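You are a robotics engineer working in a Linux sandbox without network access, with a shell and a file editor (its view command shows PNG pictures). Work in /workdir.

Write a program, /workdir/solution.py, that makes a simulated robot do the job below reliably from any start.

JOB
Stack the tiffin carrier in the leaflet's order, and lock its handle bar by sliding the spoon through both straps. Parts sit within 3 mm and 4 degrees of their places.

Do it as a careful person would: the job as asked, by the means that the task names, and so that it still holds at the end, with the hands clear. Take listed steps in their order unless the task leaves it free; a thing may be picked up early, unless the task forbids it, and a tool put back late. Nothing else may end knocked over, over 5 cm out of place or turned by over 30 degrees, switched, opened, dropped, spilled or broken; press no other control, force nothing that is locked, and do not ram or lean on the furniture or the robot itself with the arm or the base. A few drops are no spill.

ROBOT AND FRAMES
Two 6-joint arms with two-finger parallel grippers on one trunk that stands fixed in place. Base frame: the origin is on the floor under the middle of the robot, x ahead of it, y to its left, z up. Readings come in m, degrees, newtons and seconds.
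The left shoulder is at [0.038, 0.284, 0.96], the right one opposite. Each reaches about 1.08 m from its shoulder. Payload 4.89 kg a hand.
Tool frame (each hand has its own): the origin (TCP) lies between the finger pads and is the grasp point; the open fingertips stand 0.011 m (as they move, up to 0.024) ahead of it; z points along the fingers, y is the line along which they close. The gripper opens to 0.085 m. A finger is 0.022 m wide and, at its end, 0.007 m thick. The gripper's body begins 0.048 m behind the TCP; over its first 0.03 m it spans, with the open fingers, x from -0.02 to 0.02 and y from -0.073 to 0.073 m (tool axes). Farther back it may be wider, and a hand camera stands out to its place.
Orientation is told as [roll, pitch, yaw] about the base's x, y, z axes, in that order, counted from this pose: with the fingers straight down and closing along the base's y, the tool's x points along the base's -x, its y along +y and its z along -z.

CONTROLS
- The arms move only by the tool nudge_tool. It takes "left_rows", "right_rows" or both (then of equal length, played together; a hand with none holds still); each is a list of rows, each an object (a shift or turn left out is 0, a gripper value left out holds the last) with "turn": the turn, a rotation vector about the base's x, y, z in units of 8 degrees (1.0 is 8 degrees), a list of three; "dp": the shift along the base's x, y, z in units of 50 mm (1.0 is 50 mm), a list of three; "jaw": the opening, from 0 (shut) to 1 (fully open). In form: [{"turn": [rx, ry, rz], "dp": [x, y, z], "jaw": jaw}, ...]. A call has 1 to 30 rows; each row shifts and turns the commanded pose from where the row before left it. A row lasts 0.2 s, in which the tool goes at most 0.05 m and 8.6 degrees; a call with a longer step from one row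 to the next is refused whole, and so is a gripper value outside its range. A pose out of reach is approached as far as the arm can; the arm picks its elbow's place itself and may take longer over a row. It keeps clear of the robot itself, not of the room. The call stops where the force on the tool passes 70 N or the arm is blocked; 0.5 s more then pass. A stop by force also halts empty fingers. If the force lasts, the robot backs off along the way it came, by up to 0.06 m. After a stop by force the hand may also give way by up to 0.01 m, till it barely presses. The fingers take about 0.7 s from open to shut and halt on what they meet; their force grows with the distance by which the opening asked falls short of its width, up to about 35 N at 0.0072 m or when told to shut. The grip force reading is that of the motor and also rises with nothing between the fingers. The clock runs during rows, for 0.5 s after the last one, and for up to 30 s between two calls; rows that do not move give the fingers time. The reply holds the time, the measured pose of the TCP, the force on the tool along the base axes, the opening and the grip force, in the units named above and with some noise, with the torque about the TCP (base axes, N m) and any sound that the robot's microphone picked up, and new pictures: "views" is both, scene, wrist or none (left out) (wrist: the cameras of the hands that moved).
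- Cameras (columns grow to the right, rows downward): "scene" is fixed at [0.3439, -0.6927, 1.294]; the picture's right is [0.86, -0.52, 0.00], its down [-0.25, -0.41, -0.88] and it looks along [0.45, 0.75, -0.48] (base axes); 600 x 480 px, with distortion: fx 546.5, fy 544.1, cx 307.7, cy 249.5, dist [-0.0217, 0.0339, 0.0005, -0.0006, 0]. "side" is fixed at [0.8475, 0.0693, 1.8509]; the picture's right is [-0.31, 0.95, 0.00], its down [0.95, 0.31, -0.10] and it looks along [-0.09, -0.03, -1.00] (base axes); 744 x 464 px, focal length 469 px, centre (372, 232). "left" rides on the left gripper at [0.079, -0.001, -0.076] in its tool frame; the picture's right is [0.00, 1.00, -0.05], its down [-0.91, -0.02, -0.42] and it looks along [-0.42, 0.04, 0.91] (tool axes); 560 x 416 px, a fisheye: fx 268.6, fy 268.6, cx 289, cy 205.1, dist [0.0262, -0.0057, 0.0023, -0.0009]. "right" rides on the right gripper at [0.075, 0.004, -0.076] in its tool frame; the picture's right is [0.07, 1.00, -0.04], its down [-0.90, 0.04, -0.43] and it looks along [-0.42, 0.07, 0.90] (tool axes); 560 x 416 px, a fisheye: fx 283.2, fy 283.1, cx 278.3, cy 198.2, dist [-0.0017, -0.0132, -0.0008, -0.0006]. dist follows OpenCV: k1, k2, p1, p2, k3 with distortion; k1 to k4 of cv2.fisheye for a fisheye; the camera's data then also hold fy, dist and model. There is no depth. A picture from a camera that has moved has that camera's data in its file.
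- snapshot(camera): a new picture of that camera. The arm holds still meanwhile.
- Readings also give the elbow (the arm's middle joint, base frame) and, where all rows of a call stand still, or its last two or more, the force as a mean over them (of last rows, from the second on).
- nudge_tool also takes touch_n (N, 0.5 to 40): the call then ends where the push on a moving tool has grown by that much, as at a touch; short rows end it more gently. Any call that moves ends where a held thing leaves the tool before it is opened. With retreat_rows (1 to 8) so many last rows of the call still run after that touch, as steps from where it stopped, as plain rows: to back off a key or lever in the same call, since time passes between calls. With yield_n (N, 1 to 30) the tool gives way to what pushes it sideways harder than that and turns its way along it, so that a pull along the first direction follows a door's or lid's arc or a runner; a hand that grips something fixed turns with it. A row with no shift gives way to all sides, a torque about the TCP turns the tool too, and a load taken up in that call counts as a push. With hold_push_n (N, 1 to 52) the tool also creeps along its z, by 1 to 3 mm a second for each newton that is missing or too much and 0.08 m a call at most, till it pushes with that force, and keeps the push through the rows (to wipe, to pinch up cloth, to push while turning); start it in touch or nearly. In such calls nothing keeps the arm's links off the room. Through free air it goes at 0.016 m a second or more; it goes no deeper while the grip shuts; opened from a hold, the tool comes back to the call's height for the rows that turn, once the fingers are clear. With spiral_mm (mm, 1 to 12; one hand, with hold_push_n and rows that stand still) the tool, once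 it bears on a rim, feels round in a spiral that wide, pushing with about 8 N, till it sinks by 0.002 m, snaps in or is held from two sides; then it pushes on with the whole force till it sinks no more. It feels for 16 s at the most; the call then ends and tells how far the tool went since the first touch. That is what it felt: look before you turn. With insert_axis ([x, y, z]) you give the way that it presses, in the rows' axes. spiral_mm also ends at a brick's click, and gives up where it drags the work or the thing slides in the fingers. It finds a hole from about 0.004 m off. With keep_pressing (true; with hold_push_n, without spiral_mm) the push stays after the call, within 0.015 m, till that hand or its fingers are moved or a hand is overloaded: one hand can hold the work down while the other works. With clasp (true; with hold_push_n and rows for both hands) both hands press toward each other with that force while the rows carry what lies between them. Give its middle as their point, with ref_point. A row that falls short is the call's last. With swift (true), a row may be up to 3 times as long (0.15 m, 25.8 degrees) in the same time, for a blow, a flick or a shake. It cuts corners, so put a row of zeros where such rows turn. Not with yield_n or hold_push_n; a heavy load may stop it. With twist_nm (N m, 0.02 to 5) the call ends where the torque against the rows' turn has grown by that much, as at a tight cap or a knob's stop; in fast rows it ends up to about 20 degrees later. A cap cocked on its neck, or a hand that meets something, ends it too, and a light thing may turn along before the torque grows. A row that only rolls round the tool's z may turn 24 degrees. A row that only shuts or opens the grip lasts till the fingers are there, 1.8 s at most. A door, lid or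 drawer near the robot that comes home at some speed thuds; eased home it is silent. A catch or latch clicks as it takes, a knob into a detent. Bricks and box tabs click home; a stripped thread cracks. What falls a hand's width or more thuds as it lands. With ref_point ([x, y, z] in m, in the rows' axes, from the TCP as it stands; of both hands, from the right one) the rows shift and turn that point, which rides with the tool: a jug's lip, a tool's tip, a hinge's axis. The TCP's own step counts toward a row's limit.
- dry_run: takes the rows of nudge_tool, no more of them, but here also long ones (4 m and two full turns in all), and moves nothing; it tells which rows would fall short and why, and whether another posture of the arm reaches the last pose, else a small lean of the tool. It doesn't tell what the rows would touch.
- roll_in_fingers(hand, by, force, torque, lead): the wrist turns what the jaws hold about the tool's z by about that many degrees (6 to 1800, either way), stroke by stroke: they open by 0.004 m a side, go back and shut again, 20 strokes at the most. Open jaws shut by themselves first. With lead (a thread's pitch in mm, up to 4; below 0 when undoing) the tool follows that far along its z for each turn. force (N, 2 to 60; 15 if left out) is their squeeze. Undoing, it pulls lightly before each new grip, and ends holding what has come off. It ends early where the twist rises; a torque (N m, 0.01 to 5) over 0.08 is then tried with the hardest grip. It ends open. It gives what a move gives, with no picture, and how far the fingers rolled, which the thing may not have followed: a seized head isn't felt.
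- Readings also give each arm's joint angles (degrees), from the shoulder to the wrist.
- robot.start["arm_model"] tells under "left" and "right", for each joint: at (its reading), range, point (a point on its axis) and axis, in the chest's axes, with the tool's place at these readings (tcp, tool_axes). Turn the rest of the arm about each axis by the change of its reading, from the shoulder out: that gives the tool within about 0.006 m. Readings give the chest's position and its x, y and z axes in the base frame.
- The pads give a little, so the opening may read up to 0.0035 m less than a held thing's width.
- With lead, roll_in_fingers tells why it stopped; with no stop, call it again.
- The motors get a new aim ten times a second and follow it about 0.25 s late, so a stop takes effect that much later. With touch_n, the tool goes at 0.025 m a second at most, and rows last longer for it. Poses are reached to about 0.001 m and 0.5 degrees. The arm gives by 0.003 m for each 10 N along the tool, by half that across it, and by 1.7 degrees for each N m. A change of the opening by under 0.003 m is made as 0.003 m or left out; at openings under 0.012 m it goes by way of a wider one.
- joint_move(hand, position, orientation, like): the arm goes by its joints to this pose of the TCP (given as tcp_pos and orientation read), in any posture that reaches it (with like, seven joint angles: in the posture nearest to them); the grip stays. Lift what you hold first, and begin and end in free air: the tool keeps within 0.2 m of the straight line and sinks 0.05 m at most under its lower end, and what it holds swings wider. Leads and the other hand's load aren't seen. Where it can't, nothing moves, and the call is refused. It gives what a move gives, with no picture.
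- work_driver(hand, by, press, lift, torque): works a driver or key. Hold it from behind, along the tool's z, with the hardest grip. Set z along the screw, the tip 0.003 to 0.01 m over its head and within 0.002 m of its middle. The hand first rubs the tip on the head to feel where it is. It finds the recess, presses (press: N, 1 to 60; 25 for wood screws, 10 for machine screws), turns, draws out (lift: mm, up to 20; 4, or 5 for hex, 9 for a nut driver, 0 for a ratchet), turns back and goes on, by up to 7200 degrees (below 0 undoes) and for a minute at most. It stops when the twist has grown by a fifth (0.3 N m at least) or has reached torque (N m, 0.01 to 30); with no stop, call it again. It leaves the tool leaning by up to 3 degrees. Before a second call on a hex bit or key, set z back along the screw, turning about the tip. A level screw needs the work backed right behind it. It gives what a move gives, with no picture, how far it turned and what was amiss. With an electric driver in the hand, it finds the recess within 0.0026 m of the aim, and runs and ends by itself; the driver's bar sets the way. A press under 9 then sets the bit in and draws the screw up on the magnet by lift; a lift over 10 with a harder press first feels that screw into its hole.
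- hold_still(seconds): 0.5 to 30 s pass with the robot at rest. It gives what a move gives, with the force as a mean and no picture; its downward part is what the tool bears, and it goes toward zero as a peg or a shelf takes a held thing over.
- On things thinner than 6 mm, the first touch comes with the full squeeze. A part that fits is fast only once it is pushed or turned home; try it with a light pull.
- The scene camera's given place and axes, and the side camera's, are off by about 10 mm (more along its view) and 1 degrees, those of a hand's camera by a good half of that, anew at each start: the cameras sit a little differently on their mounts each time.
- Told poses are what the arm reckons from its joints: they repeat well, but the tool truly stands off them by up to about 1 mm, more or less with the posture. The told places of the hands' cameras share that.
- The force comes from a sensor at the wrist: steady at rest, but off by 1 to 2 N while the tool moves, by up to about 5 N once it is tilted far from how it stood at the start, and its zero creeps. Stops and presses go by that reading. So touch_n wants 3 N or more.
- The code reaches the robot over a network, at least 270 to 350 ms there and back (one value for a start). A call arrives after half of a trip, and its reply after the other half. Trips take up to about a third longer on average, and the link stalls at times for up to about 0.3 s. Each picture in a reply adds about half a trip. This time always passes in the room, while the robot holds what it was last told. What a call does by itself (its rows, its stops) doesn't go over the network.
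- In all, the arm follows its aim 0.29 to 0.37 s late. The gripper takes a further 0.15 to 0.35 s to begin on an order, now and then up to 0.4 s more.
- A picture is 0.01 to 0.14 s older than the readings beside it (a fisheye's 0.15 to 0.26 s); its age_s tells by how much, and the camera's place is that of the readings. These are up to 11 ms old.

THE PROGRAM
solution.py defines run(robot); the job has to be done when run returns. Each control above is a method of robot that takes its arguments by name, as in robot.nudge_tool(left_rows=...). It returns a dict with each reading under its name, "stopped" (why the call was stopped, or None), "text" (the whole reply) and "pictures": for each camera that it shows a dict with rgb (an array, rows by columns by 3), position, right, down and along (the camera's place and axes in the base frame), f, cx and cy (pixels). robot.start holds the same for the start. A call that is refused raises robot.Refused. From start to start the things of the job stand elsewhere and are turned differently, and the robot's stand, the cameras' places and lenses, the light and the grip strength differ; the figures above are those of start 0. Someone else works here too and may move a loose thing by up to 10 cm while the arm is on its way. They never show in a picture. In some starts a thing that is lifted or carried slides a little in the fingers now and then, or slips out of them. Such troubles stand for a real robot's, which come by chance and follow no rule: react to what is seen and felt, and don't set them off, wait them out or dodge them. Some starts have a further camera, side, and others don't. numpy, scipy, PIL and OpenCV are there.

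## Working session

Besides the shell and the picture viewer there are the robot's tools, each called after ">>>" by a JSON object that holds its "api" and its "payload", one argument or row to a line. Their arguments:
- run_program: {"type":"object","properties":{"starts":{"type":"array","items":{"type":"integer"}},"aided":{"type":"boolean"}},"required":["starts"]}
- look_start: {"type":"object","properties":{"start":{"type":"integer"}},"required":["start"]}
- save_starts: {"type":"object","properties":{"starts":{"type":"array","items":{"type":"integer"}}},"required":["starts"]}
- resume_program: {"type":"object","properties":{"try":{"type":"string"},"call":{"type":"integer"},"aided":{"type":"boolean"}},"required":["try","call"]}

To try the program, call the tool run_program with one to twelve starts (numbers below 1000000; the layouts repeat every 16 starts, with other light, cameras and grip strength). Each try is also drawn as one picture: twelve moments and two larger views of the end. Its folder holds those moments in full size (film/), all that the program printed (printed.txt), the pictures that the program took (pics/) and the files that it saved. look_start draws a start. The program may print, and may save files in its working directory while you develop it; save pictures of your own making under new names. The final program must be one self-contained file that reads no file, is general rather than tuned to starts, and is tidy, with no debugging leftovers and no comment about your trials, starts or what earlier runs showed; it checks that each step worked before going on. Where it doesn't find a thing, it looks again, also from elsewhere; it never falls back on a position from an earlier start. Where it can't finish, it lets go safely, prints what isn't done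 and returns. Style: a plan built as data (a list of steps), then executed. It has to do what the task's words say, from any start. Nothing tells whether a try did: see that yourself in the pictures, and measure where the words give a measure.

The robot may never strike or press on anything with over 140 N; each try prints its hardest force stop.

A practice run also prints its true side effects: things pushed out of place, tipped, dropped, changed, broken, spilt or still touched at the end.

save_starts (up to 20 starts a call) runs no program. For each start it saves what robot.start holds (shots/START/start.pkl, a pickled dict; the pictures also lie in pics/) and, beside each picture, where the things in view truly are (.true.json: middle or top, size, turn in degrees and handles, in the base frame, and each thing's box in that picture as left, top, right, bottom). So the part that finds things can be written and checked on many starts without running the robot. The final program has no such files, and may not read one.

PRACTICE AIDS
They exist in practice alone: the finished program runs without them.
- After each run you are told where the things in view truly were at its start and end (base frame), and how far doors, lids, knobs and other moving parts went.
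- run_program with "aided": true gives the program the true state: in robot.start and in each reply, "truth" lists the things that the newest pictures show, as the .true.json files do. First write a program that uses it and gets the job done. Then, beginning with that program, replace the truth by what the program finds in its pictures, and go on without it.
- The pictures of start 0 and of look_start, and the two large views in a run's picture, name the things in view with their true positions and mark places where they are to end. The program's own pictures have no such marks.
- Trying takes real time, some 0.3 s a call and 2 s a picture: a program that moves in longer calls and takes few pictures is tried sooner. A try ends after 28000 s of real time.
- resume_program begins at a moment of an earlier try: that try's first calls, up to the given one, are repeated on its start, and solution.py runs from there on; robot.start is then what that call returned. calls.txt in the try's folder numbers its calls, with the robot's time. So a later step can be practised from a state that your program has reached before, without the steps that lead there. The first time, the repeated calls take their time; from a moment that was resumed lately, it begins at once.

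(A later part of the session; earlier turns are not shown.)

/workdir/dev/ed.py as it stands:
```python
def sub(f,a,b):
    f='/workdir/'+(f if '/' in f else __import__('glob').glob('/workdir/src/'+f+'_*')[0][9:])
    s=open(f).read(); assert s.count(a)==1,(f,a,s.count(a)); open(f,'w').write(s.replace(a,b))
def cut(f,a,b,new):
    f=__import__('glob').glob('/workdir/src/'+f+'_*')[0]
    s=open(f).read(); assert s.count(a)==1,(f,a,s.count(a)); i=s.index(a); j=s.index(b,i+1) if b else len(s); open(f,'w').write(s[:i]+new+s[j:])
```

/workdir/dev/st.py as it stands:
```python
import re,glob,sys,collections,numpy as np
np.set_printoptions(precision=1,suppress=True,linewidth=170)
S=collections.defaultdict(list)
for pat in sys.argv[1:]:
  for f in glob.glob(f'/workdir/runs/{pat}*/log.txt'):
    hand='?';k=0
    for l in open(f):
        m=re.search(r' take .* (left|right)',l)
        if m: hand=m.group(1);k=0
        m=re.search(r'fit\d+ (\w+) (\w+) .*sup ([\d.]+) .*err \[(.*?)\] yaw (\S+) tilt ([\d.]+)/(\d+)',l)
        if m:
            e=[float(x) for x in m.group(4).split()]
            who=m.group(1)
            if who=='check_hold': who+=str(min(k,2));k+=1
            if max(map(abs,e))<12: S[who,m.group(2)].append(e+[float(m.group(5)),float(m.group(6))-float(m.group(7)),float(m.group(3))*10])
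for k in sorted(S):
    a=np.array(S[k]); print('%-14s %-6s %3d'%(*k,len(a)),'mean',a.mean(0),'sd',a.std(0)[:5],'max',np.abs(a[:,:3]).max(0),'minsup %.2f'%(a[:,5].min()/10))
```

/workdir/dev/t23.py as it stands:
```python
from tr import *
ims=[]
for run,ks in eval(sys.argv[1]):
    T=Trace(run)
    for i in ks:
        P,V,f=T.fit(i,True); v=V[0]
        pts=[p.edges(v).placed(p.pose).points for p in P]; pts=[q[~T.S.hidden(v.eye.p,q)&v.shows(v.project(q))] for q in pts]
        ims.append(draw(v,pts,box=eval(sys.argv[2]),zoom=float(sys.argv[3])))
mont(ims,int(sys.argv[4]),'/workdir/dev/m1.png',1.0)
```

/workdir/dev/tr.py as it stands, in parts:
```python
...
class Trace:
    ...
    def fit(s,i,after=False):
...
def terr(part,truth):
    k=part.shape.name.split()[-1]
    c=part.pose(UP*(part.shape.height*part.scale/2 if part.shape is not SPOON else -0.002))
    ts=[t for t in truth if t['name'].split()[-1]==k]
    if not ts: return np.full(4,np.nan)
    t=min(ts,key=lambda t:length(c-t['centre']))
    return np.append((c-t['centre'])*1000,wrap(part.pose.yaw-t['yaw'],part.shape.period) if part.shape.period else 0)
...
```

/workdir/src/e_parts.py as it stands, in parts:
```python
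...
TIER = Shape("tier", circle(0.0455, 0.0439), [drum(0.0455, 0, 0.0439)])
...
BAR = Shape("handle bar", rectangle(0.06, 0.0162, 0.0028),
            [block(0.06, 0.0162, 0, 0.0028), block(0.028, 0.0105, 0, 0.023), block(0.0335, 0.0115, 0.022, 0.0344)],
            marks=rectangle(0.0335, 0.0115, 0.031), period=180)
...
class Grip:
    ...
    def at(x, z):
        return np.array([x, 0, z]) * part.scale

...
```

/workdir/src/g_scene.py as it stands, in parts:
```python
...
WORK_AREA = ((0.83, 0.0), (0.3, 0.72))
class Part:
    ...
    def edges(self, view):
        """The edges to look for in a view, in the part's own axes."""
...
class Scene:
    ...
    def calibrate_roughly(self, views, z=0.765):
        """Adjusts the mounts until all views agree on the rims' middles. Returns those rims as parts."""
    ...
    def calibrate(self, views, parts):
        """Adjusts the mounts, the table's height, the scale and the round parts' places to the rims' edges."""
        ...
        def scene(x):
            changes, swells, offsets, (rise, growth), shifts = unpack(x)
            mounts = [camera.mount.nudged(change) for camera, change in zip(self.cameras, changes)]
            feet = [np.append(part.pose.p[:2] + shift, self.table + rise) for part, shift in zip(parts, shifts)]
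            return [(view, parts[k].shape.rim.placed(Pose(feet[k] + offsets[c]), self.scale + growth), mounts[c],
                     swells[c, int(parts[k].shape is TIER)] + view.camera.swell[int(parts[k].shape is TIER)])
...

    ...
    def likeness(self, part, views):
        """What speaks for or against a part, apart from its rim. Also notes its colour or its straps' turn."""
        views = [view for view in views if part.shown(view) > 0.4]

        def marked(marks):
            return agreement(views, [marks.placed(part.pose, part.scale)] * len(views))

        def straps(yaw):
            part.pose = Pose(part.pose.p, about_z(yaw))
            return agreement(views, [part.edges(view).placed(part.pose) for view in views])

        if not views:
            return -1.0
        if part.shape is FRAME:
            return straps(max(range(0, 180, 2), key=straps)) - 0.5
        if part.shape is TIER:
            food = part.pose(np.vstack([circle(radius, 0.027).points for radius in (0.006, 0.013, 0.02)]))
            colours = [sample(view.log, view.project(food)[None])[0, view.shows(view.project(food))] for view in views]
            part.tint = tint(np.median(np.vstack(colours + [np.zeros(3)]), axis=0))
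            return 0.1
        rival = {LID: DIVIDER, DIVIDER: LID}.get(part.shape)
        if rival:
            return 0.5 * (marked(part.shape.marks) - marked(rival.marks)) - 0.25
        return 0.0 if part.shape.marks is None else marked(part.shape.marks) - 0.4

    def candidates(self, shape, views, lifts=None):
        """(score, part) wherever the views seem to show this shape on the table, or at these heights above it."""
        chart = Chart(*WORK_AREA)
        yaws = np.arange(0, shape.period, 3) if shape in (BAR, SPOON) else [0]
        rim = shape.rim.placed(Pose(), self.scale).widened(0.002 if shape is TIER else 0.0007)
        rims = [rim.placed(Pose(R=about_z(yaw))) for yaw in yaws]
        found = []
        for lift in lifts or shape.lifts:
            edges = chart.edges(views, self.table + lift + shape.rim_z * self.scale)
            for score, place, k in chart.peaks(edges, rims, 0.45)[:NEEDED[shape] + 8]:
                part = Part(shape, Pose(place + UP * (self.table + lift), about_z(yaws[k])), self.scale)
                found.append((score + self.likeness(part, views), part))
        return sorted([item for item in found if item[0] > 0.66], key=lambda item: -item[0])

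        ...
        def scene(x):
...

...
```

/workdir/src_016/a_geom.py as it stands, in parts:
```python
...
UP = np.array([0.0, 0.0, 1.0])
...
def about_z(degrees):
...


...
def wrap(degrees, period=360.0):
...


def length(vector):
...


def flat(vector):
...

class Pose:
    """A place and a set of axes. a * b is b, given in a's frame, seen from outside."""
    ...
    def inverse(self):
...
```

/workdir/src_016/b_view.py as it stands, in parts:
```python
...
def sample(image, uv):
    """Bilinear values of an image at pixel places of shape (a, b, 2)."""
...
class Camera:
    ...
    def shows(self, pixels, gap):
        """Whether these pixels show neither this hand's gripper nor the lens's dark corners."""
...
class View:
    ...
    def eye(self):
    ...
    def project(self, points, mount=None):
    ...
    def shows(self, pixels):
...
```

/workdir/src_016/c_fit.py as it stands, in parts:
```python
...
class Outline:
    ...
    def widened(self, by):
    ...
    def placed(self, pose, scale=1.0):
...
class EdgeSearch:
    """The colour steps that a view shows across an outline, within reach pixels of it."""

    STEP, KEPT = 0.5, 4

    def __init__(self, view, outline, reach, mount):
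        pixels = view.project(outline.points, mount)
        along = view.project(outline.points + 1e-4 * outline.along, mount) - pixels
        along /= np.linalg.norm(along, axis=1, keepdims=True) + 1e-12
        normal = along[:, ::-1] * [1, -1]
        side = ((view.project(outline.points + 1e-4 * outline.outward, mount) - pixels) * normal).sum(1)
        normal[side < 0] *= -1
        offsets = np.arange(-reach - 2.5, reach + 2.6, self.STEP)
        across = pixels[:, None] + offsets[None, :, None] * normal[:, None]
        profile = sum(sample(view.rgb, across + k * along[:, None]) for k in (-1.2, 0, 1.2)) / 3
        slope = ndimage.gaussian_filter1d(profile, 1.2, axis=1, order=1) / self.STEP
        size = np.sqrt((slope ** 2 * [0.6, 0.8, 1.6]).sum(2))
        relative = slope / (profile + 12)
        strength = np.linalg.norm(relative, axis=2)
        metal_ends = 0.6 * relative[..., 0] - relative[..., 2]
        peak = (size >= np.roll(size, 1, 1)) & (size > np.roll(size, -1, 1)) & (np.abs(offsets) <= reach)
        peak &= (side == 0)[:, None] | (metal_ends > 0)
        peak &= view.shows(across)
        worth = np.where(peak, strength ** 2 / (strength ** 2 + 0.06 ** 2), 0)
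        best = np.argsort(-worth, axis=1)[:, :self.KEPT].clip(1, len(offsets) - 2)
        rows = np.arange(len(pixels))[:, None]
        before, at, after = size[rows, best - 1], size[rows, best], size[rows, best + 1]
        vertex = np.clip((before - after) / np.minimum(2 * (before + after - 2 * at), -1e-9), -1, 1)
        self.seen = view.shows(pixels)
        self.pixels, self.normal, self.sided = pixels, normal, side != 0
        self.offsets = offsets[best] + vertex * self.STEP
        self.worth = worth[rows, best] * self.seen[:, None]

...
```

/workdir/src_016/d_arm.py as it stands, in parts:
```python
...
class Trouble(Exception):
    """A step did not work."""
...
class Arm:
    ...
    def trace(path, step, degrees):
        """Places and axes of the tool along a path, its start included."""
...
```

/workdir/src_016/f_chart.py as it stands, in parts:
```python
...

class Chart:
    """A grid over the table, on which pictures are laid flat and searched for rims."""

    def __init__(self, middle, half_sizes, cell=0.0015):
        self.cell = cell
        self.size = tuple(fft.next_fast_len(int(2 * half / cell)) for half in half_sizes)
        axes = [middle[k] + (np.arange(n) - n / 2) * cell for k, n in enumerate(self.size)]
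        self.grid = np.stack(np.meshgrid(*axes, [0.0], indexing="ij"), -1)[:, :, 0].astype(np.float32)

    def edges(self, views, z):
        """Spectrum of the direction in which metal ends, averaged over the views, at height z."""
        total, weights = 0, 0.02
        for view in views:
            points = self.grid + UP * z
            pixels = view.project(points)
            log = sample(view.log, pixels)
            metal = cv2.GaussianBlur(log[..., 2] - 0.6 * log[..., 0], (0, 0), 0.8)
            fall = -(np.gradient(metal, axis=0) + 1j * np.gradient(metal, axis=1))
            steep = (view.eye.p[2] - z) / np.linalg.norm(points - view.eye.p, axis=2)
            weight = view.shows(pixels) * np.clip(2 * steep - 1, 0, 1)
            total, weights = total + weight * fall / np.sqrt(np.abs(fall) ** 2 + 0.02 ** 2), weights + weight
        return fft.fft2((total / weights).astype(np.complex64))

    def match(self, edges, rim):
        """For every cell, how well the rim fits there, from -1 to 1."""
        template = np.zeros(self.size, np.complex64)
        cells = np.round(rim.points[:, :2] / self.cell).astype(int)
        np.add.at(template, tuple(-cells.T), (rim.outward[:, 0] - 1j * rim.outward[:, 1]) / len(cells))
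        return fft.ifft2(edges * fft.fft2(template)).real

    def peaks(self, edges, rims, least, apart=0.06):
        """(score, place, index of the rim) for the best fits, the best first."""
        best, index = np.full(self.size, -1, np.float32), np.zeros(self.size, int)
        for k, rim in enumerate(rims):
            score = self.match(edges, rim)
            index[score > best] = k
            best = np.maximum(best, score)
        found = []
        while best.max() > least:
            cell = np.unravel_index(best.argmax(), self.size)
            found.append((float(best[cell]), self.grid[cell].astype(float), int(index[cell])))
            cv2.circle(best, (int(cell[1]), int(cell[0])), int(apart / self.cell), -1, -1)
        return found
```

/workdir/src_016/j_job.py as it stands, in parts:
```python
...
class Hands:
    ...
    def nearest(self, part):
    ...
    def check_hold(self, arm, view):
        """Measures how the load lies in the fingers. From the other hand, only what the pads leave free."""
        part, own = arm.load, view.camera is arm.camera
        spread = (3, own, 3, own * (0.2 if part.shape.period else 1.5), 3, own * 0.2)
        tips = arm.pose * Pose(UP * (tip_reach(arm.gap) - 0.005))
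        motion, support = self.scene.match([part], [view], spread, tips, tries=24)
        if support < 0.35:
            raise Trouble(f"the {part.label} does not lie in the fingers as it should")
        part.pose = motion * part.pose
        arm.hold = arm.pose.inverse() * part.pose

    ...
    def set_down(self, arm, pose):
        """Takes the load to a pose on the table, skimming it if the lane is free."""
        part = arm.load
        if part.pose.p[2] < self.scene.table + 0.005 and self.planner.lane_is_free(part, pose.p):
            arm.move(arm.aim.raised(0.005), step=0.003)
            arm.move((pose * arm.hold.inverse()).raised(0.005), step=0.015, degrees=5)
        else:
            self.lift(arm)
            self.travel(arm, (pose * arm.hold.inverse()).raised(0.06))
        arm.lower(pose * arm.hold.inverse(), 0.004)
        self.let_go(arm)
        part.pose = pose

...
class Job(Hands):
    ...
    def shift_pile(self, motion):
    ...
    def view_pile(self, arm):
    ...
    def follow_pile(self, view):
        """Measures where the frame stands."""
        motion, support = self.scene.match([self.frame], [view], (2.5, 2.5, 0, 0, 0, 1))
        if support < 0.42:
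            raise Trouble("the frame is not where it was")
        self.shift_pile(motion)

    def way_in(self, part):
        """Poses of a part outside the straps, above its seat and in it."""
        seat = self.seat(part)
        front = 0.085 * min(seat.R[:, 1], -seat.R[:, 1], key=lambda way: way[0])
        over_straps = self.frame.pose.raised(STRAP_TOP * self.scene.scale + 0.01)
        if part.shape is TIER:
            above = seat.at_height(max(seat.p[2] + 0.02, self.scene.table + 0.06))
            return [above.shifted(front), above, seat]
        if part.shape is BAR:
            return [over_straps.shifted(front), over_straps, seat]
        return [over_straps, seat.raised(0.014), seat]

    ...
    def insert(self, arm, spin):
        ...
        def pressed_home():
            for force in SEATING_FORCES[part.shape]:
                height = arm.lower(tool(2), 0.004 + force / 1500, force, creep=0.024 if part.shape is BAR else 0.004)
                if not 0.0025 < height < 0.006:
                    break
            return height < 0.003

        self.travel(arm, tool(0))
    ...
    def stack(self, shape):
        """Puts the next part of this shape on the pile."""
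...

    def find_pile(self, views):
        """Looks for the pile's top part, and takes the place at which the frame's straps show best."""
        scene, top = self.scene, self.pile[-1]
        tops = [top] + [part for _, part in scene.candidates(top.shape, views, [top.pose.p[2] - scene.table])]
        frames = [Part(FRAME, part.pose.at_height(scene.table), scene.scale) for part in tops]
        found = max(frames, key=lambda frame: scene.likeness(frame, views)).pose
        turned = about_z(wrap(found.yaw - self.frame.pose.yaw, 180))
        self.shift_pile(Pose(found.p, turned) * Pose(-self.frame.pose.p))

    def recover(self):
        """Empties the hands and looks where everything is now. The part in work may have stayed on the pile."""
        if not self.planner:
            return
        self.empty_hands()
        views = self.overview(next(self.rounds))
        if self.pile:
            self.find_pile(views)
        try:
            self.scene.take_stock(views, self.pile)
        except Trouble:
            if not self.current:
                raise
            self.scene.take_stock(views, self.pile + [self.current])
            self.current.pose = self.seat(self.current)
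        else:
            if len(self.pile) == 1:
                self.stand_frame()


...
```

```bash
cd /workdir/dev && python - <<'E'
from ed import *
sub('j','''        part, own = arm.load, view.camera is arm.camera
        spread = (3, own, 3, own * (0.2 if part.shape.period else 1.5), 3, own * 0.2)
''','''        part = arm.load
        give = (view.camera is arm.camera) * (0.25 if part.shape.period else 1.2)
        spread = (3, give, 3, give, 3, min(give, 0.2))
''')
sub('j','''            return height < 0.003
''','''            return height < (0.008 if part.shape is BAR else 0.003)
''')
sub('j','''STRAP_TOP * self.scene.scale + 0.01)''','''STRAP_TOP * self.scene.scale + 0.014)''')
E
cat > t31.py <<'E'
from tr import *
np.set_printoptions(precision=2)
def uedges(self, views, z, c=0.025):
    total, weights = 0, 0.02
    for view in views:
        points = self.grid + UP * z
        pixels = view.project(points)
        log = cv2.GaussianBlur(sample(view.log, pixels), (0, 0), 0.8)
        fall = -(np.gradient(log, axis=0) + 1j * np.gradient(log, axis=1))
        steep = (view.eye.p[2] - z) / np.linalg.norm(points - view.eye.p, axis=2)
        weight = view.shows(pixels) * np.clip(2 * steep - 1, 0, 1)
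        total, weights = total + weight * (fall**2).sum(2) / ((np.abs(fall) ** 2).sum(2) + c ** 2), weights + weight
    return fft.fft2((total / weights).astype(np.complex64))
for f in sorted(glob.glob('/workdir/runs/01[6]*/trace.pkl')):
    run=f.split('/')[-2]; T=Trace(run); S=T.S
    V=[T.view(i) for i in range(12)]
    if S.table is None: S.calibrate(V,S.calibrate_roughly(V))
    tr={t['name']+str(t['centre']):t for v in V for t in v.truth}.values()
    def name(p):
        t=min(tr,key=lambda t:length(flat(p-t['centre']))); d=length(flat(p-t['centre']))*1000
        return t['name'].split()[0][:4]+'%.0f'%d if d<40 else '-'
    ch=Chart(*WORK_AREA); z=S.table+TIER.rim_z*S.scale
    rim=TIER.rim.placed(Pose(),S.scale)
    print(run,'signed',' '.join('%s:%.2f'%(name(p),s) for s,p,k in ch.peaks(ch.edges(V,z),[rim.widened(0.002)],0.2)[:7]))
    e=uedges(ch,V,z)
    for w in (0.0,0.001):
        r=rim.widened(w); n=r.outward[:,0]+1j*r.outward[:,1]; n=n*n; r.outward=np.column_stack([n.real,n.imag,0*n.real])
        print('    unsigned',w,' '.join('%s:%.2f'%(name(p),s) for s,p,k in ch.peaks(e,[r],0.2)[:7]))
E
python t31.py
```

```text
016_start48 signed curd1:0.99 gree1:0.95 lemo1:0.93 toma1:0.90 tiff9:0.39 -:0.36 -:0.35
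    unsigned 0.0 lemo4:0.93 toma2:0.92 curd1:0.91 gree4:0.89 divi16:0.56 tiff19:0.46 divi18:0.45
    unsigned 0.001 curd1:0.97 lemo3:0.90 toma3:0.89 gree3:0.87 divi16:0.56 tiff21:0.46 divi18:0.44
016_start49 signed gree1:0.96 lemo1:0.93 curd1:0.92 toma2:0.89 -:0.31 -:0.28 tiff17:0.26
    unsigned 0.0 lemo3:0.93 gree3:0.90 toma5:0.89 curd1:0.88 tiff12:0.50 divi12:0.47 divi22:0.44
    unsigned 0.001 lemo1:0.92 curd1:0.91 gree1:0.88 toma2:0.87 tiff12:0.50 divi12:0.47 divi21:0.43
016_start50 signed curd0:0.98 gree1:0.94 lemo1:0.93 toma2:0.85 tiff10:0.37 -:0.34 -:0.30
    unsigned 0.0 curd0:0.92 gree3:0.91 lemo2:0.91 toma3:0.87 tiff21:0.50 divi12:0.48 divi12:0.41
    unsigned 0.001 curd0:0.95 gree3:0.92 lemo2:0.89 toma2:0.86 tiff21:0.49 divi12:0.49 divi10:0.41
016_start51 signed curd1:0.95 gree1:0.93 toma0:0.75 lemo1:0.54 tiff7:0.36 -:0.33 -:0.32
    unsigned 0.0 curd1:0.91 lemo2:0.90 gree2:0.88 toma3:0.86 tiff25:0.52 divi20:0.50 divi14:0.46
    unsigned 0.001 curd1:0.93 lemo0:0.89 gree2:0.85 toma3:0.83 tiff25:0.52 divi20:0.50 divi12:0.46
016_start52 signed curd1:0.97 gree1:0.96 lemo1:0.93 toma1:0.86 -:0.33 -:0.32 -:0.31
    unsigned 0.0 lemo3:0.93 curd1:0.91 toma3:0.90 gree4:0.90 divi15:0.51 tiff17:0.46 divi21:0.44
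    unsigned 0.001 curd1:0.96 lemo1:0.94 toma2:0.88 gree4:0.88 divi15:0.51 tiff17:0.45 divi16:0.42
016_start53 signed curd0:0.97 gree0:0.92 toma1:0.88 lemo1:0.78 -:0.29 -:0.25 -:0.25
    unsigned 0.0 lemo4:0.92 toma4:0.91 gree2:0.91 curd2:0.90 divi13:0.50 tiff21:0.47 divi16:0.46
    unsigned 0.001 curd3:0.95 lemo1:0.92 gree2:0.88 toma3:0.88 divi13:0.50 tiff22:0.46 divi16:0.45
016_start54 signed curd1:0.98 gree1:0.96 lemo1:0.94 toma1:0.86 tiff19:0.34 -:0.32 -:0.31
    unsigned 0.0 curd1:0.93 lemo4:0.92 gree4:0.90 toma4:0.87 tiff21:0.51 divi4:0.48 divi20:0.46
    unsigned 0.001 curd1:0.96 lemo1:0.93 gree4:0.89 toma2:0.84 tiff19:0.50 divi6:0.47 divi19:0.46
016_start55 signed gree1:0.95 curd2:0.92 lemo1:0.91 toma1:0.82 -:0.29 -:0.26 -:0.25
    unsigned 0.0 lemo2:0.91 gree4:0.90 curd2:0.84 toma3:0.83 tiff19:0.52 divi17:0.51 divi18:0.43
    unsigned 0.001 curd2:0.90 lemo1:0.89 gree3:0.87 toma3:0.76 tiff19:0.51 divi17:0.51 divi19:0.42
```

```bash
cd /workdir/dev && python - <<'E'
from ed import *
cut('f','class Chart:','    def peaks','''class Chart:
    """A grid over the table, on which pictures are laid flat and searched for rims.

    A sided chart takes only the edges where pale metal ends, the other kind any change of colour.
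    """

    def __init__(self, middle, half_sizes, cell=0.0015, sided=True):
        self.cell, self.power = cell, 1 if sided else 2
        self.channels = np.float32([[-0.6], [0], [1]] if sided else 0.8 * np.eye(3))
        self.size = tuple(fft.next_fast_len(int(2 * half / cell)) for half in half_sizes)
        axes = [middle[k] + (np.arange(n) - n / 2) * cell for k, n in enumerate(self.size)]
        self.grid = np.stack(np.meshgrid(*axes, [0.0], indexing="ij"), -1)[:, :, 0].astype(np.float32)

    def edges(self, views, z):
        """Spectrum of the edges' directions, averaged over the views, at height z."""
        total, weights = 0, 0.02
        for view in views:
            points = self.grid + UP * z
            pixels = view.project(points)
            log = np.atleast_3d(cv2.GaussianBlur(sample(view.log, pixels) @ self.channels, (0, 0), 0.8))
            fall = -(np.gradient(log, axis=0) + 1j * np.gradient(log, axis=1))
            fall /= np.sqrt((np.abs(fall) ** 2).sum(2, keepdims=True) + 0.02 ** 2)
            steep = (view.eye.p[2] - z) / np.linalg.norm(points - view.eye.p, axis=2)
            weight = view.shows(pixels) * np.clip(2 * steep - 1, 0, 1)
            total, weights = total + weight * (fall ** self.power).sum(2), weights + weight
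        return fft.fft2((total / weights).astype(np.complex64))

    def match(self, edges, rim):
        """For every cell, how well the rim fits there, from -1 to 1."""
        template = np.zeros(self.size, np.complex64)
        cells = np.round(rim.points[:, :2] / self.cell).astype(int)
        np.add.at(template, tuple(-cells.T), (rim.outward[:, 0] - 1j * rim.outward[:, 1]) ** self.power / len(cells))
        return fft.ifft2(edges * fft.fft2(template)).real

''')
sub('g','chart = Chart(*WORK_AREA)\n','chart = Chart(*WORK_AREA, sided=shape is not TIER)\n')
sub('g','.widened(0.002 if shape is TIER else 0.0007)','.widened(0.0008)')
sub('g','            return 0.1\n','            return 0.05\n')
E
grep -n "recover" ../runs/01[246]*/log.txt | cut -c1-80; awk '$1>=560 && $1<=760' ../runs/016_start49/log.txt | cut -c1-170 | head -40
```

```text
../runs/014_start32/log.txt:75:  320 recover
../runs/014_start32/log.txt:170:  687 recover
../runs/014_start32/log.txt:172:  748   TROUBLE recover not found: spoon
../runs/014_start32/log.txt:173:  748 recover
../runs/014_start32/log.txt:175:  809   TROUBLE recover not found: spoon
../runs/014_start33/log.txt:74:  304 recover
../runs/014_start33/log.txt:204:  810 recover
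../runs/014_start33/log.txt:206:  869   TROUBLE recover not found: spoon
../runs/014_start33/log.txt:207:  869 recover
../runs/014_start33/log.txt:209:  930   TROUBLE recover not found: spoon
../runs/014_start35/log.txt:12:  109 recover
../runs/014_start35/log.txt:115:  492 recover
../runs/014_start35/log.txt:118:  557   TROUBLE recover not found: divider plate
../runs/014_start35/log.txt:119:  557 recover
../runs/014_start35/log.txt:121:  618   TROUBLE recover not found: divider plate
../runs/014_start38/log.txt:147:  578 recover
../runs/014_start38/log.txt:149:  638   TROUBLE recover not found: tier
../runs/014_start38/log.txt:150:  638 recover
../runs/014_start38/log.txt:152:  698   TROUBLE recover not found: tier
../runs/014_start42/log.txt:108:  411 recover
../runs/014_start42/log.txt:176:  666 recover
../runs/014_start42/log.txt:221:  856 recover
../runs/014_start42/log.txt:239: 1116 recover
../runs/014_start45/log.txt:107:  430 recover
../runs/014_start45/log.txt:189:  767 recover
../runs/014_start45/log.txt:206:  980 recover
../runs/014_start45/log.txt:208: 1041   TROUBLE recover not found: spoon
../runs/014_start46/log.txt:180:  687 recover
../runs/014_start46/log.txt:210:  836 recover
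../runs/016_start48/log.txt:163:  675 recover
../runs/016_start49/log.txt:161:  587 recover
../runs/016_start49/log.txt:167:  659 recover
../runs/016_start50/log.txt:79:  343 recover
../runs/016_start50/log.txt:168:  723 recover
../runs/016_start51/log.txt:4:   63 recover
../runs/016_start51/log.txt:8:  126 recover
../runs/016_start51/log.txt:12:  194 recover
../runs/016_start51/log.txt:16:  267 recover
../runs/016_start52/log.txt:159:  639 recover
../runs/016_start52/log.txt:172:  742 recover
  564   fit65 follow_pile frame [64] sup 0.76 moved [-0.3 -0.2 0.0] [0.0 0.0 -0.3] err [-0.2 0.8 -0.9] yaw -0.2 tilt 0.0/0
  564   fit66 is_seated bar [64] sup 0.69 moved [-1.0 -0.7 -0.7] [0.7 -0.5 -0.3] err [-1.3 -0.1 -1.1] yaw -0.5 tilt 0.8/0
  564   is_seated True [-1.0 -0.7 -0.7]
  564 thread_spoon
  572   fit67 follow_pile frame [65] sup 0.79 moved [0.7 -0.0 0.0] [0.0 0.0 0.3] err [0.5 0.8 -0.9] yaw 0.1 tilt 0.0/0
  572 take spoon right lean0 
  576   fit68 locate spoon [66] sup 0.93 moved [1.4 -0.6 -0.1] [0.0 0.0 1.1] err [1.9 -1.1 -2.2] yaw 0.1 tilt 0.0/1
  582   lower False [-0.2 0.4 -1.2] F [-0.6, -0.7, 0.4]
  585   open_to 8.6
  587   STOP right stopped in row 5 (right hand): the held thing left the tool; the commanded pose is now the measured one [] [-0.4, -0.4, 0.0]
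  587   TROUBLE thread_spoon the spoon slipped out of the fingers
  587 recover
  587 let_go right
  590 overview 
  649 thread_spoon
  659   fit69 follow_pile frame [79] sup 0.39 moved [0.4 0.8 0.0] [0.0 0.0 -0.6] err [-0.1 0.9 -0.9] yaw -86.6 tilt 0.0/0
  659   TROUBLE thread_spoon the frame is not where it was
  659 recover
  659 overview 
  719 thread_spoon
  730   fit70 follow_pile frame [92] sup 0.78 moved [1.8 -0.8 0.0] [0.0 0.0 0.0] err [0.6 0.2 -0.9] yaw 0.0 tilt 0.0/0
  730 take spoon right lean0 
  734   fit71 locate spoon [93] sup 0.94 moved [0.7 -0.8 0.1] [0.0 0.0 0.8] err [1.2 -0.3 -1.2] yaw -0.2 tilt 0.0/0
  740   lower False [0.0 -0.5 -0.2] F [-1.0, 0.2, 2.8]
  744   open_to 9.0
  754   fit72 watch lid [94] sup 0.63 moved [-0.0 0.7 -0.2] [0.0 0.0 0.0] err [0.3 0.8 -0.1] yaw 0.0 tilt 0.0/0
  754   watch True F [-0.7, -0.4, -1.0] spoon err [0.4 0.6 -1.1] yaw 0.2 tilt 0.1/0
  754   fit73 check_hold spoon [94] sup 0.67 moved [0.0 -0.4 -0.2] [-0.2 -0.0 -0.0] err [0.4 0.2 -1.3] yaw 0.2 tilt 0.1/0
  756   fit74 watch lid [95] sup 0.61 moved [0.0 -0.2 -0.3] [0.0 0.0 0.0] err [0.3 0.7 -0.2] yaw 0.0 tilt 0.0/0
  756   watch True F [-0.8, 0.0, -0.4] spoon err [0.5 0.7 -1.7] yaw 0.2 tilt 0.2/0
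  756   fit75 check_hold spoon [95] sup 0.69 moved [0.0 -0.7 0.2] [0.2 0.0 0.0] err [0.5 0.1 -1.5] yaw 0.2 tilt 0.1/0
```

```bash
cd /workdir/dev && python st.py 016 | cut -c1-200; grep -h follow_pile ../runs/016*/log.txt | awk '{print $7}' | sort -n | head -12 | tr '\n' ' '
```

```text
check_hold0    bar     11 mean [ 0.4 -0.2 -0.2 -0.2  0.9  7.1] sd [0.5 0.7 1.1 0.3 0.9] max [1.  2.  3.2] minsup 0.60
check_hold0    lid      7 mean [-0.2  0.5 -0.2  0.   0.1  9.6] sd [0.4 0.5 0.8 0.  0.1] max [0.8 1.2 1.5] minsup 0.94
check_hold0    plate   21 mean [0.2 0.3 0.1 0.  0.2 8.7] sd [0.3 0.5 0.7 0.  0.1] max [0.8 1.1 1.3] minsup 0.59
check_hold0    spoon    7 mean [ 0.2 -0.3 -0.6  0.2  0.2  7.6] sd [0.6 0.5 0.9 0.3 0.1] max [1.1 1.  1.6] minsup 0.67
check_hold0    tier    28 mean [ 0.2  0.2 -0.2  0.   0.6  8.8] sd [0.4 0.4 0.5 0.  0.5] max [0.9 1.1 1. ] minsup 0.69
check_hold1    bar     11 mean [ 0.2 -0.3  1.2 -0.   0.7  5.6] sd [0.6 0.6 2.4 0.2 1.4] max [1.1 1.7 5.3] minsup 0.43
check_hold1    lid      7 mean [-0.2  0.1 -0.2  0.   0.2  9.5] sd [0.7 0.5 0.5 0.  0.2] max [1.2 1.  1.1] minsup 0.92
check_hold1    plate   21 mean [ 0.3  0.2 -0.1  0.   0.2  8.2] sd [0.4 0.4 0.6 0.  0.3] max [0.9 1.  1.2] minsup 0.65
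check_hold1    spoon    7 mean [ 0.  -0.4 -0.7  0.1  0.1  7.5] sd [0.5 0.4 0.9 0.3 0.3] max [0.7 1.  1.6] minsup 0.69
check_hold1    tier    28 mean [ 0.3  0.3 -0.4  0.  -0.4  7.5] sd [0.3 0.8 1.2 0.  0.4] max [0.8 2.3 4.9] minsup 0.47
check_hold2    bar     20 mean [ 0.3 -0.3  2.  -0.1 -2.3  5.3] sd [1.1 0.9 4.8 0.4 3.1] max [1.8 1.7 9.3] minsup 0.37
check_hold2    lid      7 mean [-0.1  0.1 -0.2  0.   0.3  9.5] sd [0.4 0.8 0.6 0.  0.2] max [0.9 1.2 1.4] minsup 0.93
check_hold2    plate   21 mean [ 0.3  0.2 -0.4  0.   0.3  8.9] sd [0.4 0.5 0.6 0.  0.3] max [0.9 1.1 1.1] minsup 0.77
check_hold2    tier    28 mean [ 0.3  0.1 -0.6  0.  -0.7  8.4] sd [0.4 0.6 0.6 0.  0.3] max [1.1 1.3 1.7] minsup 0.45
follow_pile    frame  188 mean [ 0.3  0.1 -0.2 -0.6  0.   7.4] sd [0.5 0.7 0.7 8.  0. ] max [1.7 2.1 1.2] minsup 0.33
is_seated      bar      7 mean [-0.8 -0.2 -0.7  0.1  1.5  7.1] sd [0.7 0.3 0.6 0.6 0.3] max [1.7 0.7 1.6] minsup 0.68
is_seated      lid      7 mean [ 0.1  0.3 -0.5  0.   0.1  9.5] sd [0.5 0.4 0.6 0.  0.1] max [0.9 0.9 1.8] minsup 0.92
is_seated      plate   21 mean [ 0.4  0.2 -0.6  0.   0.3  8.9] sd [0.5 0.4 0.4 0.  0.2] max [1.6 1.2 1.2] minsup 0.71
is_seated      tier    28 mean [ 0.3  0.  -0.4  0.   0.4  8.1] sd [0.6 0.4 0.6 0.  0.2] max [1.8 1.  1.7] minsup 0.61
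locate         bar     11 mean [ 0.2 -0.1 -0.4 -0.2  0.   8.9] sd [0.5 0.5 0.5 0.3 0. ] max [0.9 1.2 1.6] minsup 0.76
locate         frame   12 mean [-0.  -0.2 -0.2  0.1  0.   8.1] sd [0.5 0.7 0.6 0.4 0. ] max [1.  1.6 1. ] minsup 0.74
locate         lid      7 mean [-0.   0.1 -0.4  0.   0.   9.5] sd [0.5 0.4 0.5 0.  0. ] max [0.9 0.6 1.2] minsup 0.90
locate         plate   23 mean [-0.   0.3 -0.1  0.   0.   9.7] sd [0.4 0.5 0.4 0.  0. ] max [0.7 1.2 0.7] minsup 0.89
locate         spoon    8 mean [ 0.9  0.  -1.1  0.1 -0.2  9. ] sd [0.7 0.6 1.1 0.2 0.4] max [1.9 1.1 3.4] minsup 0.85
locate         tier    31 mean [ 0.1  0.2 -0.1  0.   0.   8.8] sd [0.6 0.4 0.4 0.  0. ] max [1.3 1.1 0.7] minsup 0.72
measure_spoon  spoon   23 mean [ 1.1 -0.6 -1.6  0.1 -0.5  7.3] sd [0.7 1.1 0.4 0.4 0.9] max [2.2 2.1 2.2] minsup 0.63
watch          lid     48 mean [ 0.4  0.1 -0.5  0.   0.   6.3] sd [0.5 0.7 0.5 0.  0. ] max [1.7 1.6 1.7] minsup 0.49
0.28 0.33 0.39 0.54 0.57 0.58 0.58 0.59 0.60 0.60 0.60 0.61 
```

```bash
cd /workdir/dev && python - <<'E'
from ed import *
sub('j','if support < 0.42:','if support < 0.47:')
cut('j','    def find_pile(self','    def recover','''    def find_pile(self, views):
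        """Looks for the pile where it stood, then wherever the views seem to show its top part."""
        top, stood = self.pile[-1], self.pile[-1].pose
        seen = self.scene.candidates(top.shape, views, [stood.p[2] - self.scene.table])
        for pose in [stood] + [part.pose for _, part in seen]:
            turned = about_z(wrap(pose.yaw - stood.yaw, 180) if top.shape.period else 0)
            motion = Pose(pose.p, turned) * Pose(-stood.p)
            self.shift_pile(motion)
            try:
                return self.follow_pile(self.view_pile(self.nearest(top)))
            except Trouble:
                self.shift_pile(motion.inverse())
        raise Trouble("the frame is not to be found")

''')
E
grep -E "check_hold tier .*sup 0\.[45]" ../runs/016*/log.txt | cut -c9-190
```

```text
016_start50/log.txt:  256   fit21 check_hold tier [32] sup 0.45 moved [0.2 0.0 0.3] [-0.1 -0.0 0.0] err [-0.3 0.0 0.1] yaw 0.0 tilt 0.2/0
016_start52/log.txt:  249   fit19 check_hold tier [31] sup 0.59 moved [-0.0 -1.2 0.2] [-1.0 0.2 0.0] err [0.6 -1.2 -0.2] yaw 0.0 tilt 1.0/1
016_start53/log.txt:  246   fit19 check_hold tier [31] sup 0.52 moved [-0.1 1.8 -0.3] [1.3 0.1 0.0] err [0.0 1.3 -0.8] yaw 0.0 tilt 1.1/1
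016_start54/log.txt:  156   fit5 check_hold tier [21] sup 0.47 moved [-1.5 2.9 -6.2] [5.2 1.5 -0.1] err [0.5 2.3 4.9] yaw 0.0 tilt 5.3/5
```

```bash
cd /workdir/dev && ./L 016_start54 135 200; python t23.py "[('016_start54',(4,5,7)),('016_start50',(19,21)),('016_start53',(19,))]" "[60,60,520,416]" 1.1 3
```

```text
 135 fit3 locate tier [19] sup 0.92 [0.9 -0.1 0.0] err [0.2 0.3 0.4] 
 140 lower False [-0.2 0.5 -0.0]
 142 open_to 3.7
 144 fit4 hold tier [20] sup 0.86 [0.3 -0.3 -0.6] [-0.8 0.5 0.0] err [0.7 0.2 -0.6] tilt 0.9/0
 156 fit5 hold tier [21] sup 0.47 [-1.5 2.9 -6.2] [5.2 1.5 -0.1] err [0.5 2.3 4.9] tilt 5.3/5
 156 fit6 follow_pile frame [21] sup 0.64 [-0.4 1.4 0.0] [0.0 0.0 -2.0] err [-0.4 0.6 0.8] yaw -0.9 
 164 fit7 hold tier [22] sup 0.90 [-1.4 -3.9 -4.6] [-4.8 2.6 -0.3] err [-0.2 0.0 -0.7] tilt 5.5/7
 172 lower True [0.3 -0.4 -0.6]
 172 let_go right
 180 fit8 follow_pile frame [23] sup 0.63 [1.0 -0.4 0.0] [0.0 0.0 -0.8] err [0.7 1.2 0.8] yaw -1.7 
 180 fit9 is_seated tier [23] sup 0.61 [-0.3 0.1 -0.1] [0.2 0.1 0.0] err [0.4 0.2 -0.2] tilt 0.2/0
 180 is_seated True [-0.3 0.1 -0.1]
 180 stack divider plate
 180 relocate divider plate 
 180 take divider plate right lean8 
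 185 fit10 locate plate [24] sup 0.96 [0.6 -0.3 0.0] err [-0.0 0.2 0.6] 
 192 lower True [-0.6 0.2 -1.4]
```

View /workdir/dev/m1.png

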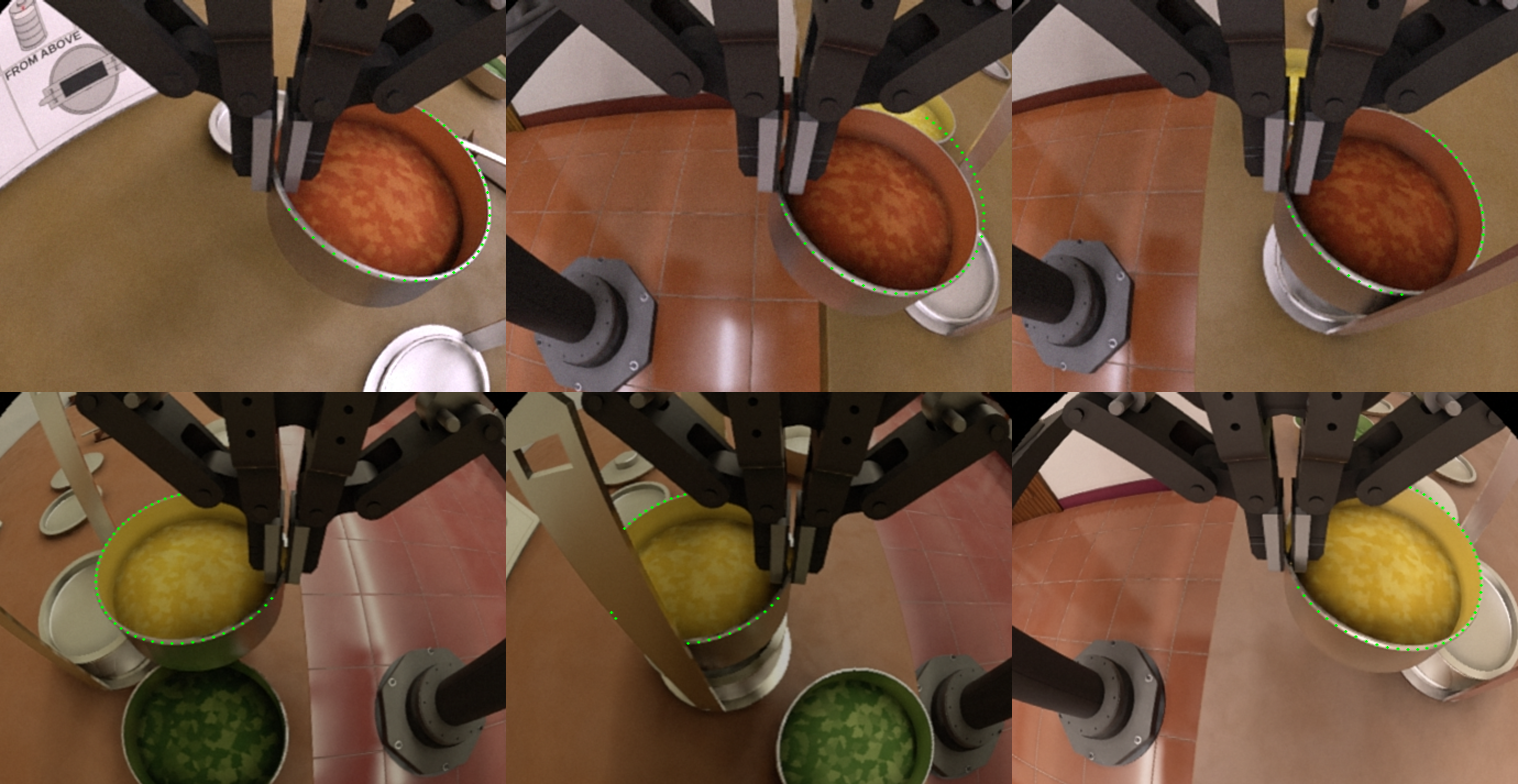

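```bash
cd /workdir/dev && python - <<'E'
from ed import *
sub('c','''        peak &= (side == 0)[:, None] | (metal_ends > 0)
        peak &= view.shows(across)
        worth = np.where(peak, strength ** 2 / (strength ** 2 + 0.06 ** 2), 0)
''','''        worth = (peak & view.shows(across)) * strength ** 2 / (strength ** 2 + 0.06 ** 2)
        worth[(side != 0)[:, None] & (metal_ends < 0)] *= self.REVERSED
''')
sub('c','STEP, KEPT = 0.5, 4','STEP, KEPT, REVERSED = 0.5, 4, 0.5')
E
cat > reg.py <<'E'
"re-run recorded fits: reg.py runs 'setup code' [filter]"
from tr import *
import collections
np.set_printoptions(precision=1)
exec(sys.argv[2])
S=collections.defaultdict(list); bad=[]
for f in sorted(glob.glob(f'/workdir/runs/{sys.argv[1]}*/trace.pkl')):
    run=f.split('/')[-2]; T=Trace(run); sc=T.S
    for i,f in enumerate(T.fits):
        who,kind=f['who'],f['state'][f['parts'][0]][0].split()[-1]
        if len(sys.argv)>3 and not eval(sys.argv[3]): continue
        P,V,f=T.fit(i); p=P[0]
        m,s=sc.match(P,V,f['spread'],f['pivot'] and Pose(*f['pivot']),**f['k'])
        e=terr(Part(p.shape,m*p.pose,p.scale),V[0].truth)
        if abs(e[:3]).max()<8 and abs(e[3])<20:
            S[who,kind].append(np.append(e,s*10))
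            if abs(e[:3]).max()>2.6 or s<0.5: bad.append('%s:%d %s %s %.2f %s'%(run[:3]+run[9:],i,who,kind,s,e[:3]))
        elif np.isfinite(e[0]): bad.append('%s:%d %s %s %.2f FALSE'%(run[:3]+run[9:],i,who,kind,s))
for k in sorted(S):
    a=np.array(S[k]); print('%-13s %-5s %3d'%(*k,len(a)),'mean',a.mean(0),'sd',np.round(a.std(0)[:4],2).tolist(),'max',np.abs(a[:,:3]).max(0),'minsup %.2f'%(a[:,4].min()/10))
print('\n'.join(bad))
E
export OMP_NUM_THREADS=1 OPENBLAS_NUM_THREADS=1; F="not(kind=='bar' and who=='check_hold') and (kind!='frame' or i%2)"; (python reg.py 016 'EdgeSearch.REVERSED=0.5' "$F" > /tmp/r1 & python reg.py 016 'EdgeSearch.REVERSED=0' "$F" > /tmp/r2; wait); cat /tmp/r1 /tmp/r2
```

```text
check_hold    lid    21 mean [-0.2  0.1  0.   0.   9.5] sd [0.53, 0.54, 0.51, 0.0] max [1.2 1.2 1.2] minsup 0.92
check_hold    plate  63 mean [ 0.3  0.2 -0.1  0.   8.8] sd [0.37, 0.49, 0.62, 0.0] max [1.  1.1 1.2] minsup 0.70
check_hold    spoon  14 mean [ 0.1 -0.3 -0.6  0.1  7.8] sd [0.53, 0.53, 0.91, 0.28] max [1.1 1.  1.6] minsup 0.71
check_hold    tier   84 mean [ 0.3  0.2 -0.5  0.   8.5] sd [0.42, 0.62, 0.91, 0.0] max [1.1 2.3 4.8] minsup 0.46
follow_pile   frame  85 mean [ 0.2  0.1 -0.5  0.1  7.8] sd [0.59, 0.72, 0.45, 0.5] max [1.5 1.9 1.2] minsup 0.64
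is_seated     bar     7 mean [-0.5 -0.1 -0.4  0.1  7.2] sd [0.77, 0.4, 0.51, 0.42] max [1.7 0.8 1.2] minsup 0.71
is_seated     lid     7 mean [-0.1  0.3 -0.2  0.   9.5] sd [0.62, 0.42, 0.23, 0.0] max [1.3 0.9 0.5] minsup 0.93
is_seated     plate  21 mean [ 0.4  0.2 -0.6  0.   8.9] sd [0.56, 0.42, 0.37, 0.0] max [1.6 1.2 1.2] minsup 0.76
is_seated     tier   28 mean [ 0.4  0.  -0.5  0.   8.3] sd [0.63, 0.41, 0.62, 0.0] max [1.8 1.  1.7] minsup 0.68
locate        bar    11 mean [ 0.  -0.  -0.4 -0.2  8.8] sd [0.44, 0.52, 0.54, 0.3] max [0.8 1.2 1.6] minsup 0.79
locate        frame   6 mean [-0.1 -0.3 -0.3  0.   8.5] sd [0.53, 0.74, 0.32, 0.31] max [0.7 1.5 0.8] minsup 0.79
locate        lid     7 mean [-0.1  0.1 -0.4  0.   9.5] sd [0.5, 0.39, 0.51, 0.0] max [0.9 0.6 1.2] minsup 0.92
locate        plate  23 mean [-0.   0.3 -0.   0.   9.7] sd [0.37, 0.49, 0.45, 0.0] max [0.7 1.2 0.7] minsup 0.89
locate        spoon   8 mean [ 0.8 -0.  -1.   0.1  9. ] sd [0.86, 0.57, 1.17, 0.21] max [2.  1.1 3.4] minsup 0.85
locate        tier   31 mean [ 0.1  0.2 -0.1  0.   8.8] sd [0.59, 0.43, 0.35, 0.0] max [1.3 1.1 0.7] minsup 0.77
measure_spoon spoon  23 mean [ 1.1 -0.7 -1.6  0.1  7.4] sd [0.71, 0.86, 0.4, 0.42] max [2.2 2.1 2.2] minsup 0.64
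watch         lid    48 mean [ 0.4  0.2 -0.5  0.   6.7] sd [0.54, 0.66, 0.57, 0.0] max [1.7 1.4 1.7] minsup 0.53
01649:69 follow_pile frame 0.40 FALSE
01653:66 locate spoon 0.90 [ 0.9  0.1 -3.4]
01654:5 check_hold tier 0.46 [0.4 0.9 4.8]
check_hold    lid    21 mean [-0.2  0.1  0.   0.   9.5] sd [0.53, 0.54, 0.51, 0.0] max [1.2 1.2 1.2] minsup 0.92
check_hold    plate  63 mean [ 0.3  0.2 -0.1  0.   8.7] sd [0.37, 0.48, 0.62, 0.0] max [0.9 1.1 1.3] minsup 0.59
check_hold    spoon  14 mean [ 0.1 -0.3 -0.6  0.1  7.6] sd [0.53, 0.51, 0.91, 0.28] max [1.1 1.2 1.6] minsup 0.67
check_hold    tier   84 mean [ 0.3  0.2 -0.4  0.   8.3] sd [0.38, 0.6, 0.85, 0.0] max [1.1 2.3 4.9] minsup 0.47
follow_pile   frame  85 mean [ 0.2  0.1 -0.5  0.1  7.7] sd [0.59, 0.73, 0.45, 0.5] max [1.5 1.9 1.2] minsup 0.64
is_seated     bar     7 mean [-1.  -0.2 -0.4  0.1  7.1] sd [0.48, 0.3, 0.49, 0.54] max [1.8 0.7 1.2] minsup 0.69
is_seated     lid     7 mean [-0.1  0.3 -0.2  0.   9.5] sd [0.62, 0.41, 0.23, 0.0] max [1.3 0.9 0.5] minsup 0.92
is_seated     plate  21 mean [ 0.4  0.2 -0.6  0.   8.9] sd [0.55, 0.42, 0.37, 0.0] max [1.6 1.2 1.2] minsup 0.71
is_seated     tier   28 mean [ 0.3  0.  -0.4  0.   8.1] sd [0.57, 0.41, 0.6, 0.0] max [1.8 1.  1.7] minsup 0.61
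locate        bar    11 mean [ 0.  -0.1 -0.4 -0.2  8.8] sd [0.44, 0.51, 0.54, 0.32] max [0.8 1.2 1.6] minsup 0.78
locate        frame   6 mean [-0.1 -0.3 -0.3 -0.   8.5] sd [0.53, 0.74, 0.32, 0.31] max [0.7 1.5 0.8] minsup 0.78
locate        lid     7 mean [-0.1  0.1 -0.4  0.   9.5] sd [0.5, 0.39, 0.51, 0.0] max [0.9 0.6 1.2] minsup 0.92
locate        plate  23 mean [-0.   0.3 -0.   0.   9.7] sd [0.37, 0.49, 0.45, 0.0] max [0.7 1.2 0.7] minsup 0.89
locate        spoon   8 mean [ 0.8 -0.  -1.   0.1  9. ] sd [0.86, 0.57, 1.17, 0.21] max [2.  1.1 3.3] minsup 0.85
locate        tier   31 mean [ 0.1  0.2 -0.1  0.   8.8] sd [0.59, 0.43, 0.35, 0.0] max [1.3 1.1 0.7] minsup 0.72
measure_spoon spoon  23 mean [ 1.1 -0.7 -1.6  0.1  7.3] sd [0.7, 0.85, 0.4, 0.4] max [2.2 1.9 2.2] minsup 0.63
watch         lid    48 mean [ 0.4  0.2 -0.4  0.   6.2] sd [0.54, 0.69, 0.56, 0.0] max [1.7 1.4 1.8] minsup 0.47
01649:69 follow_pile frame 0.39 FALSE
01650:21 check_hold tier 0.47 [-0.3 -0.   0.1]
01652:92 watch lid 0.47 [ 1.7 -1.1 -0.2]
01653:66 locate spoon 0.90 [ 0.9  0.1 -3.3]
01654:5 check_hold tier 0.47 [0.5 2.3 4.9]
```

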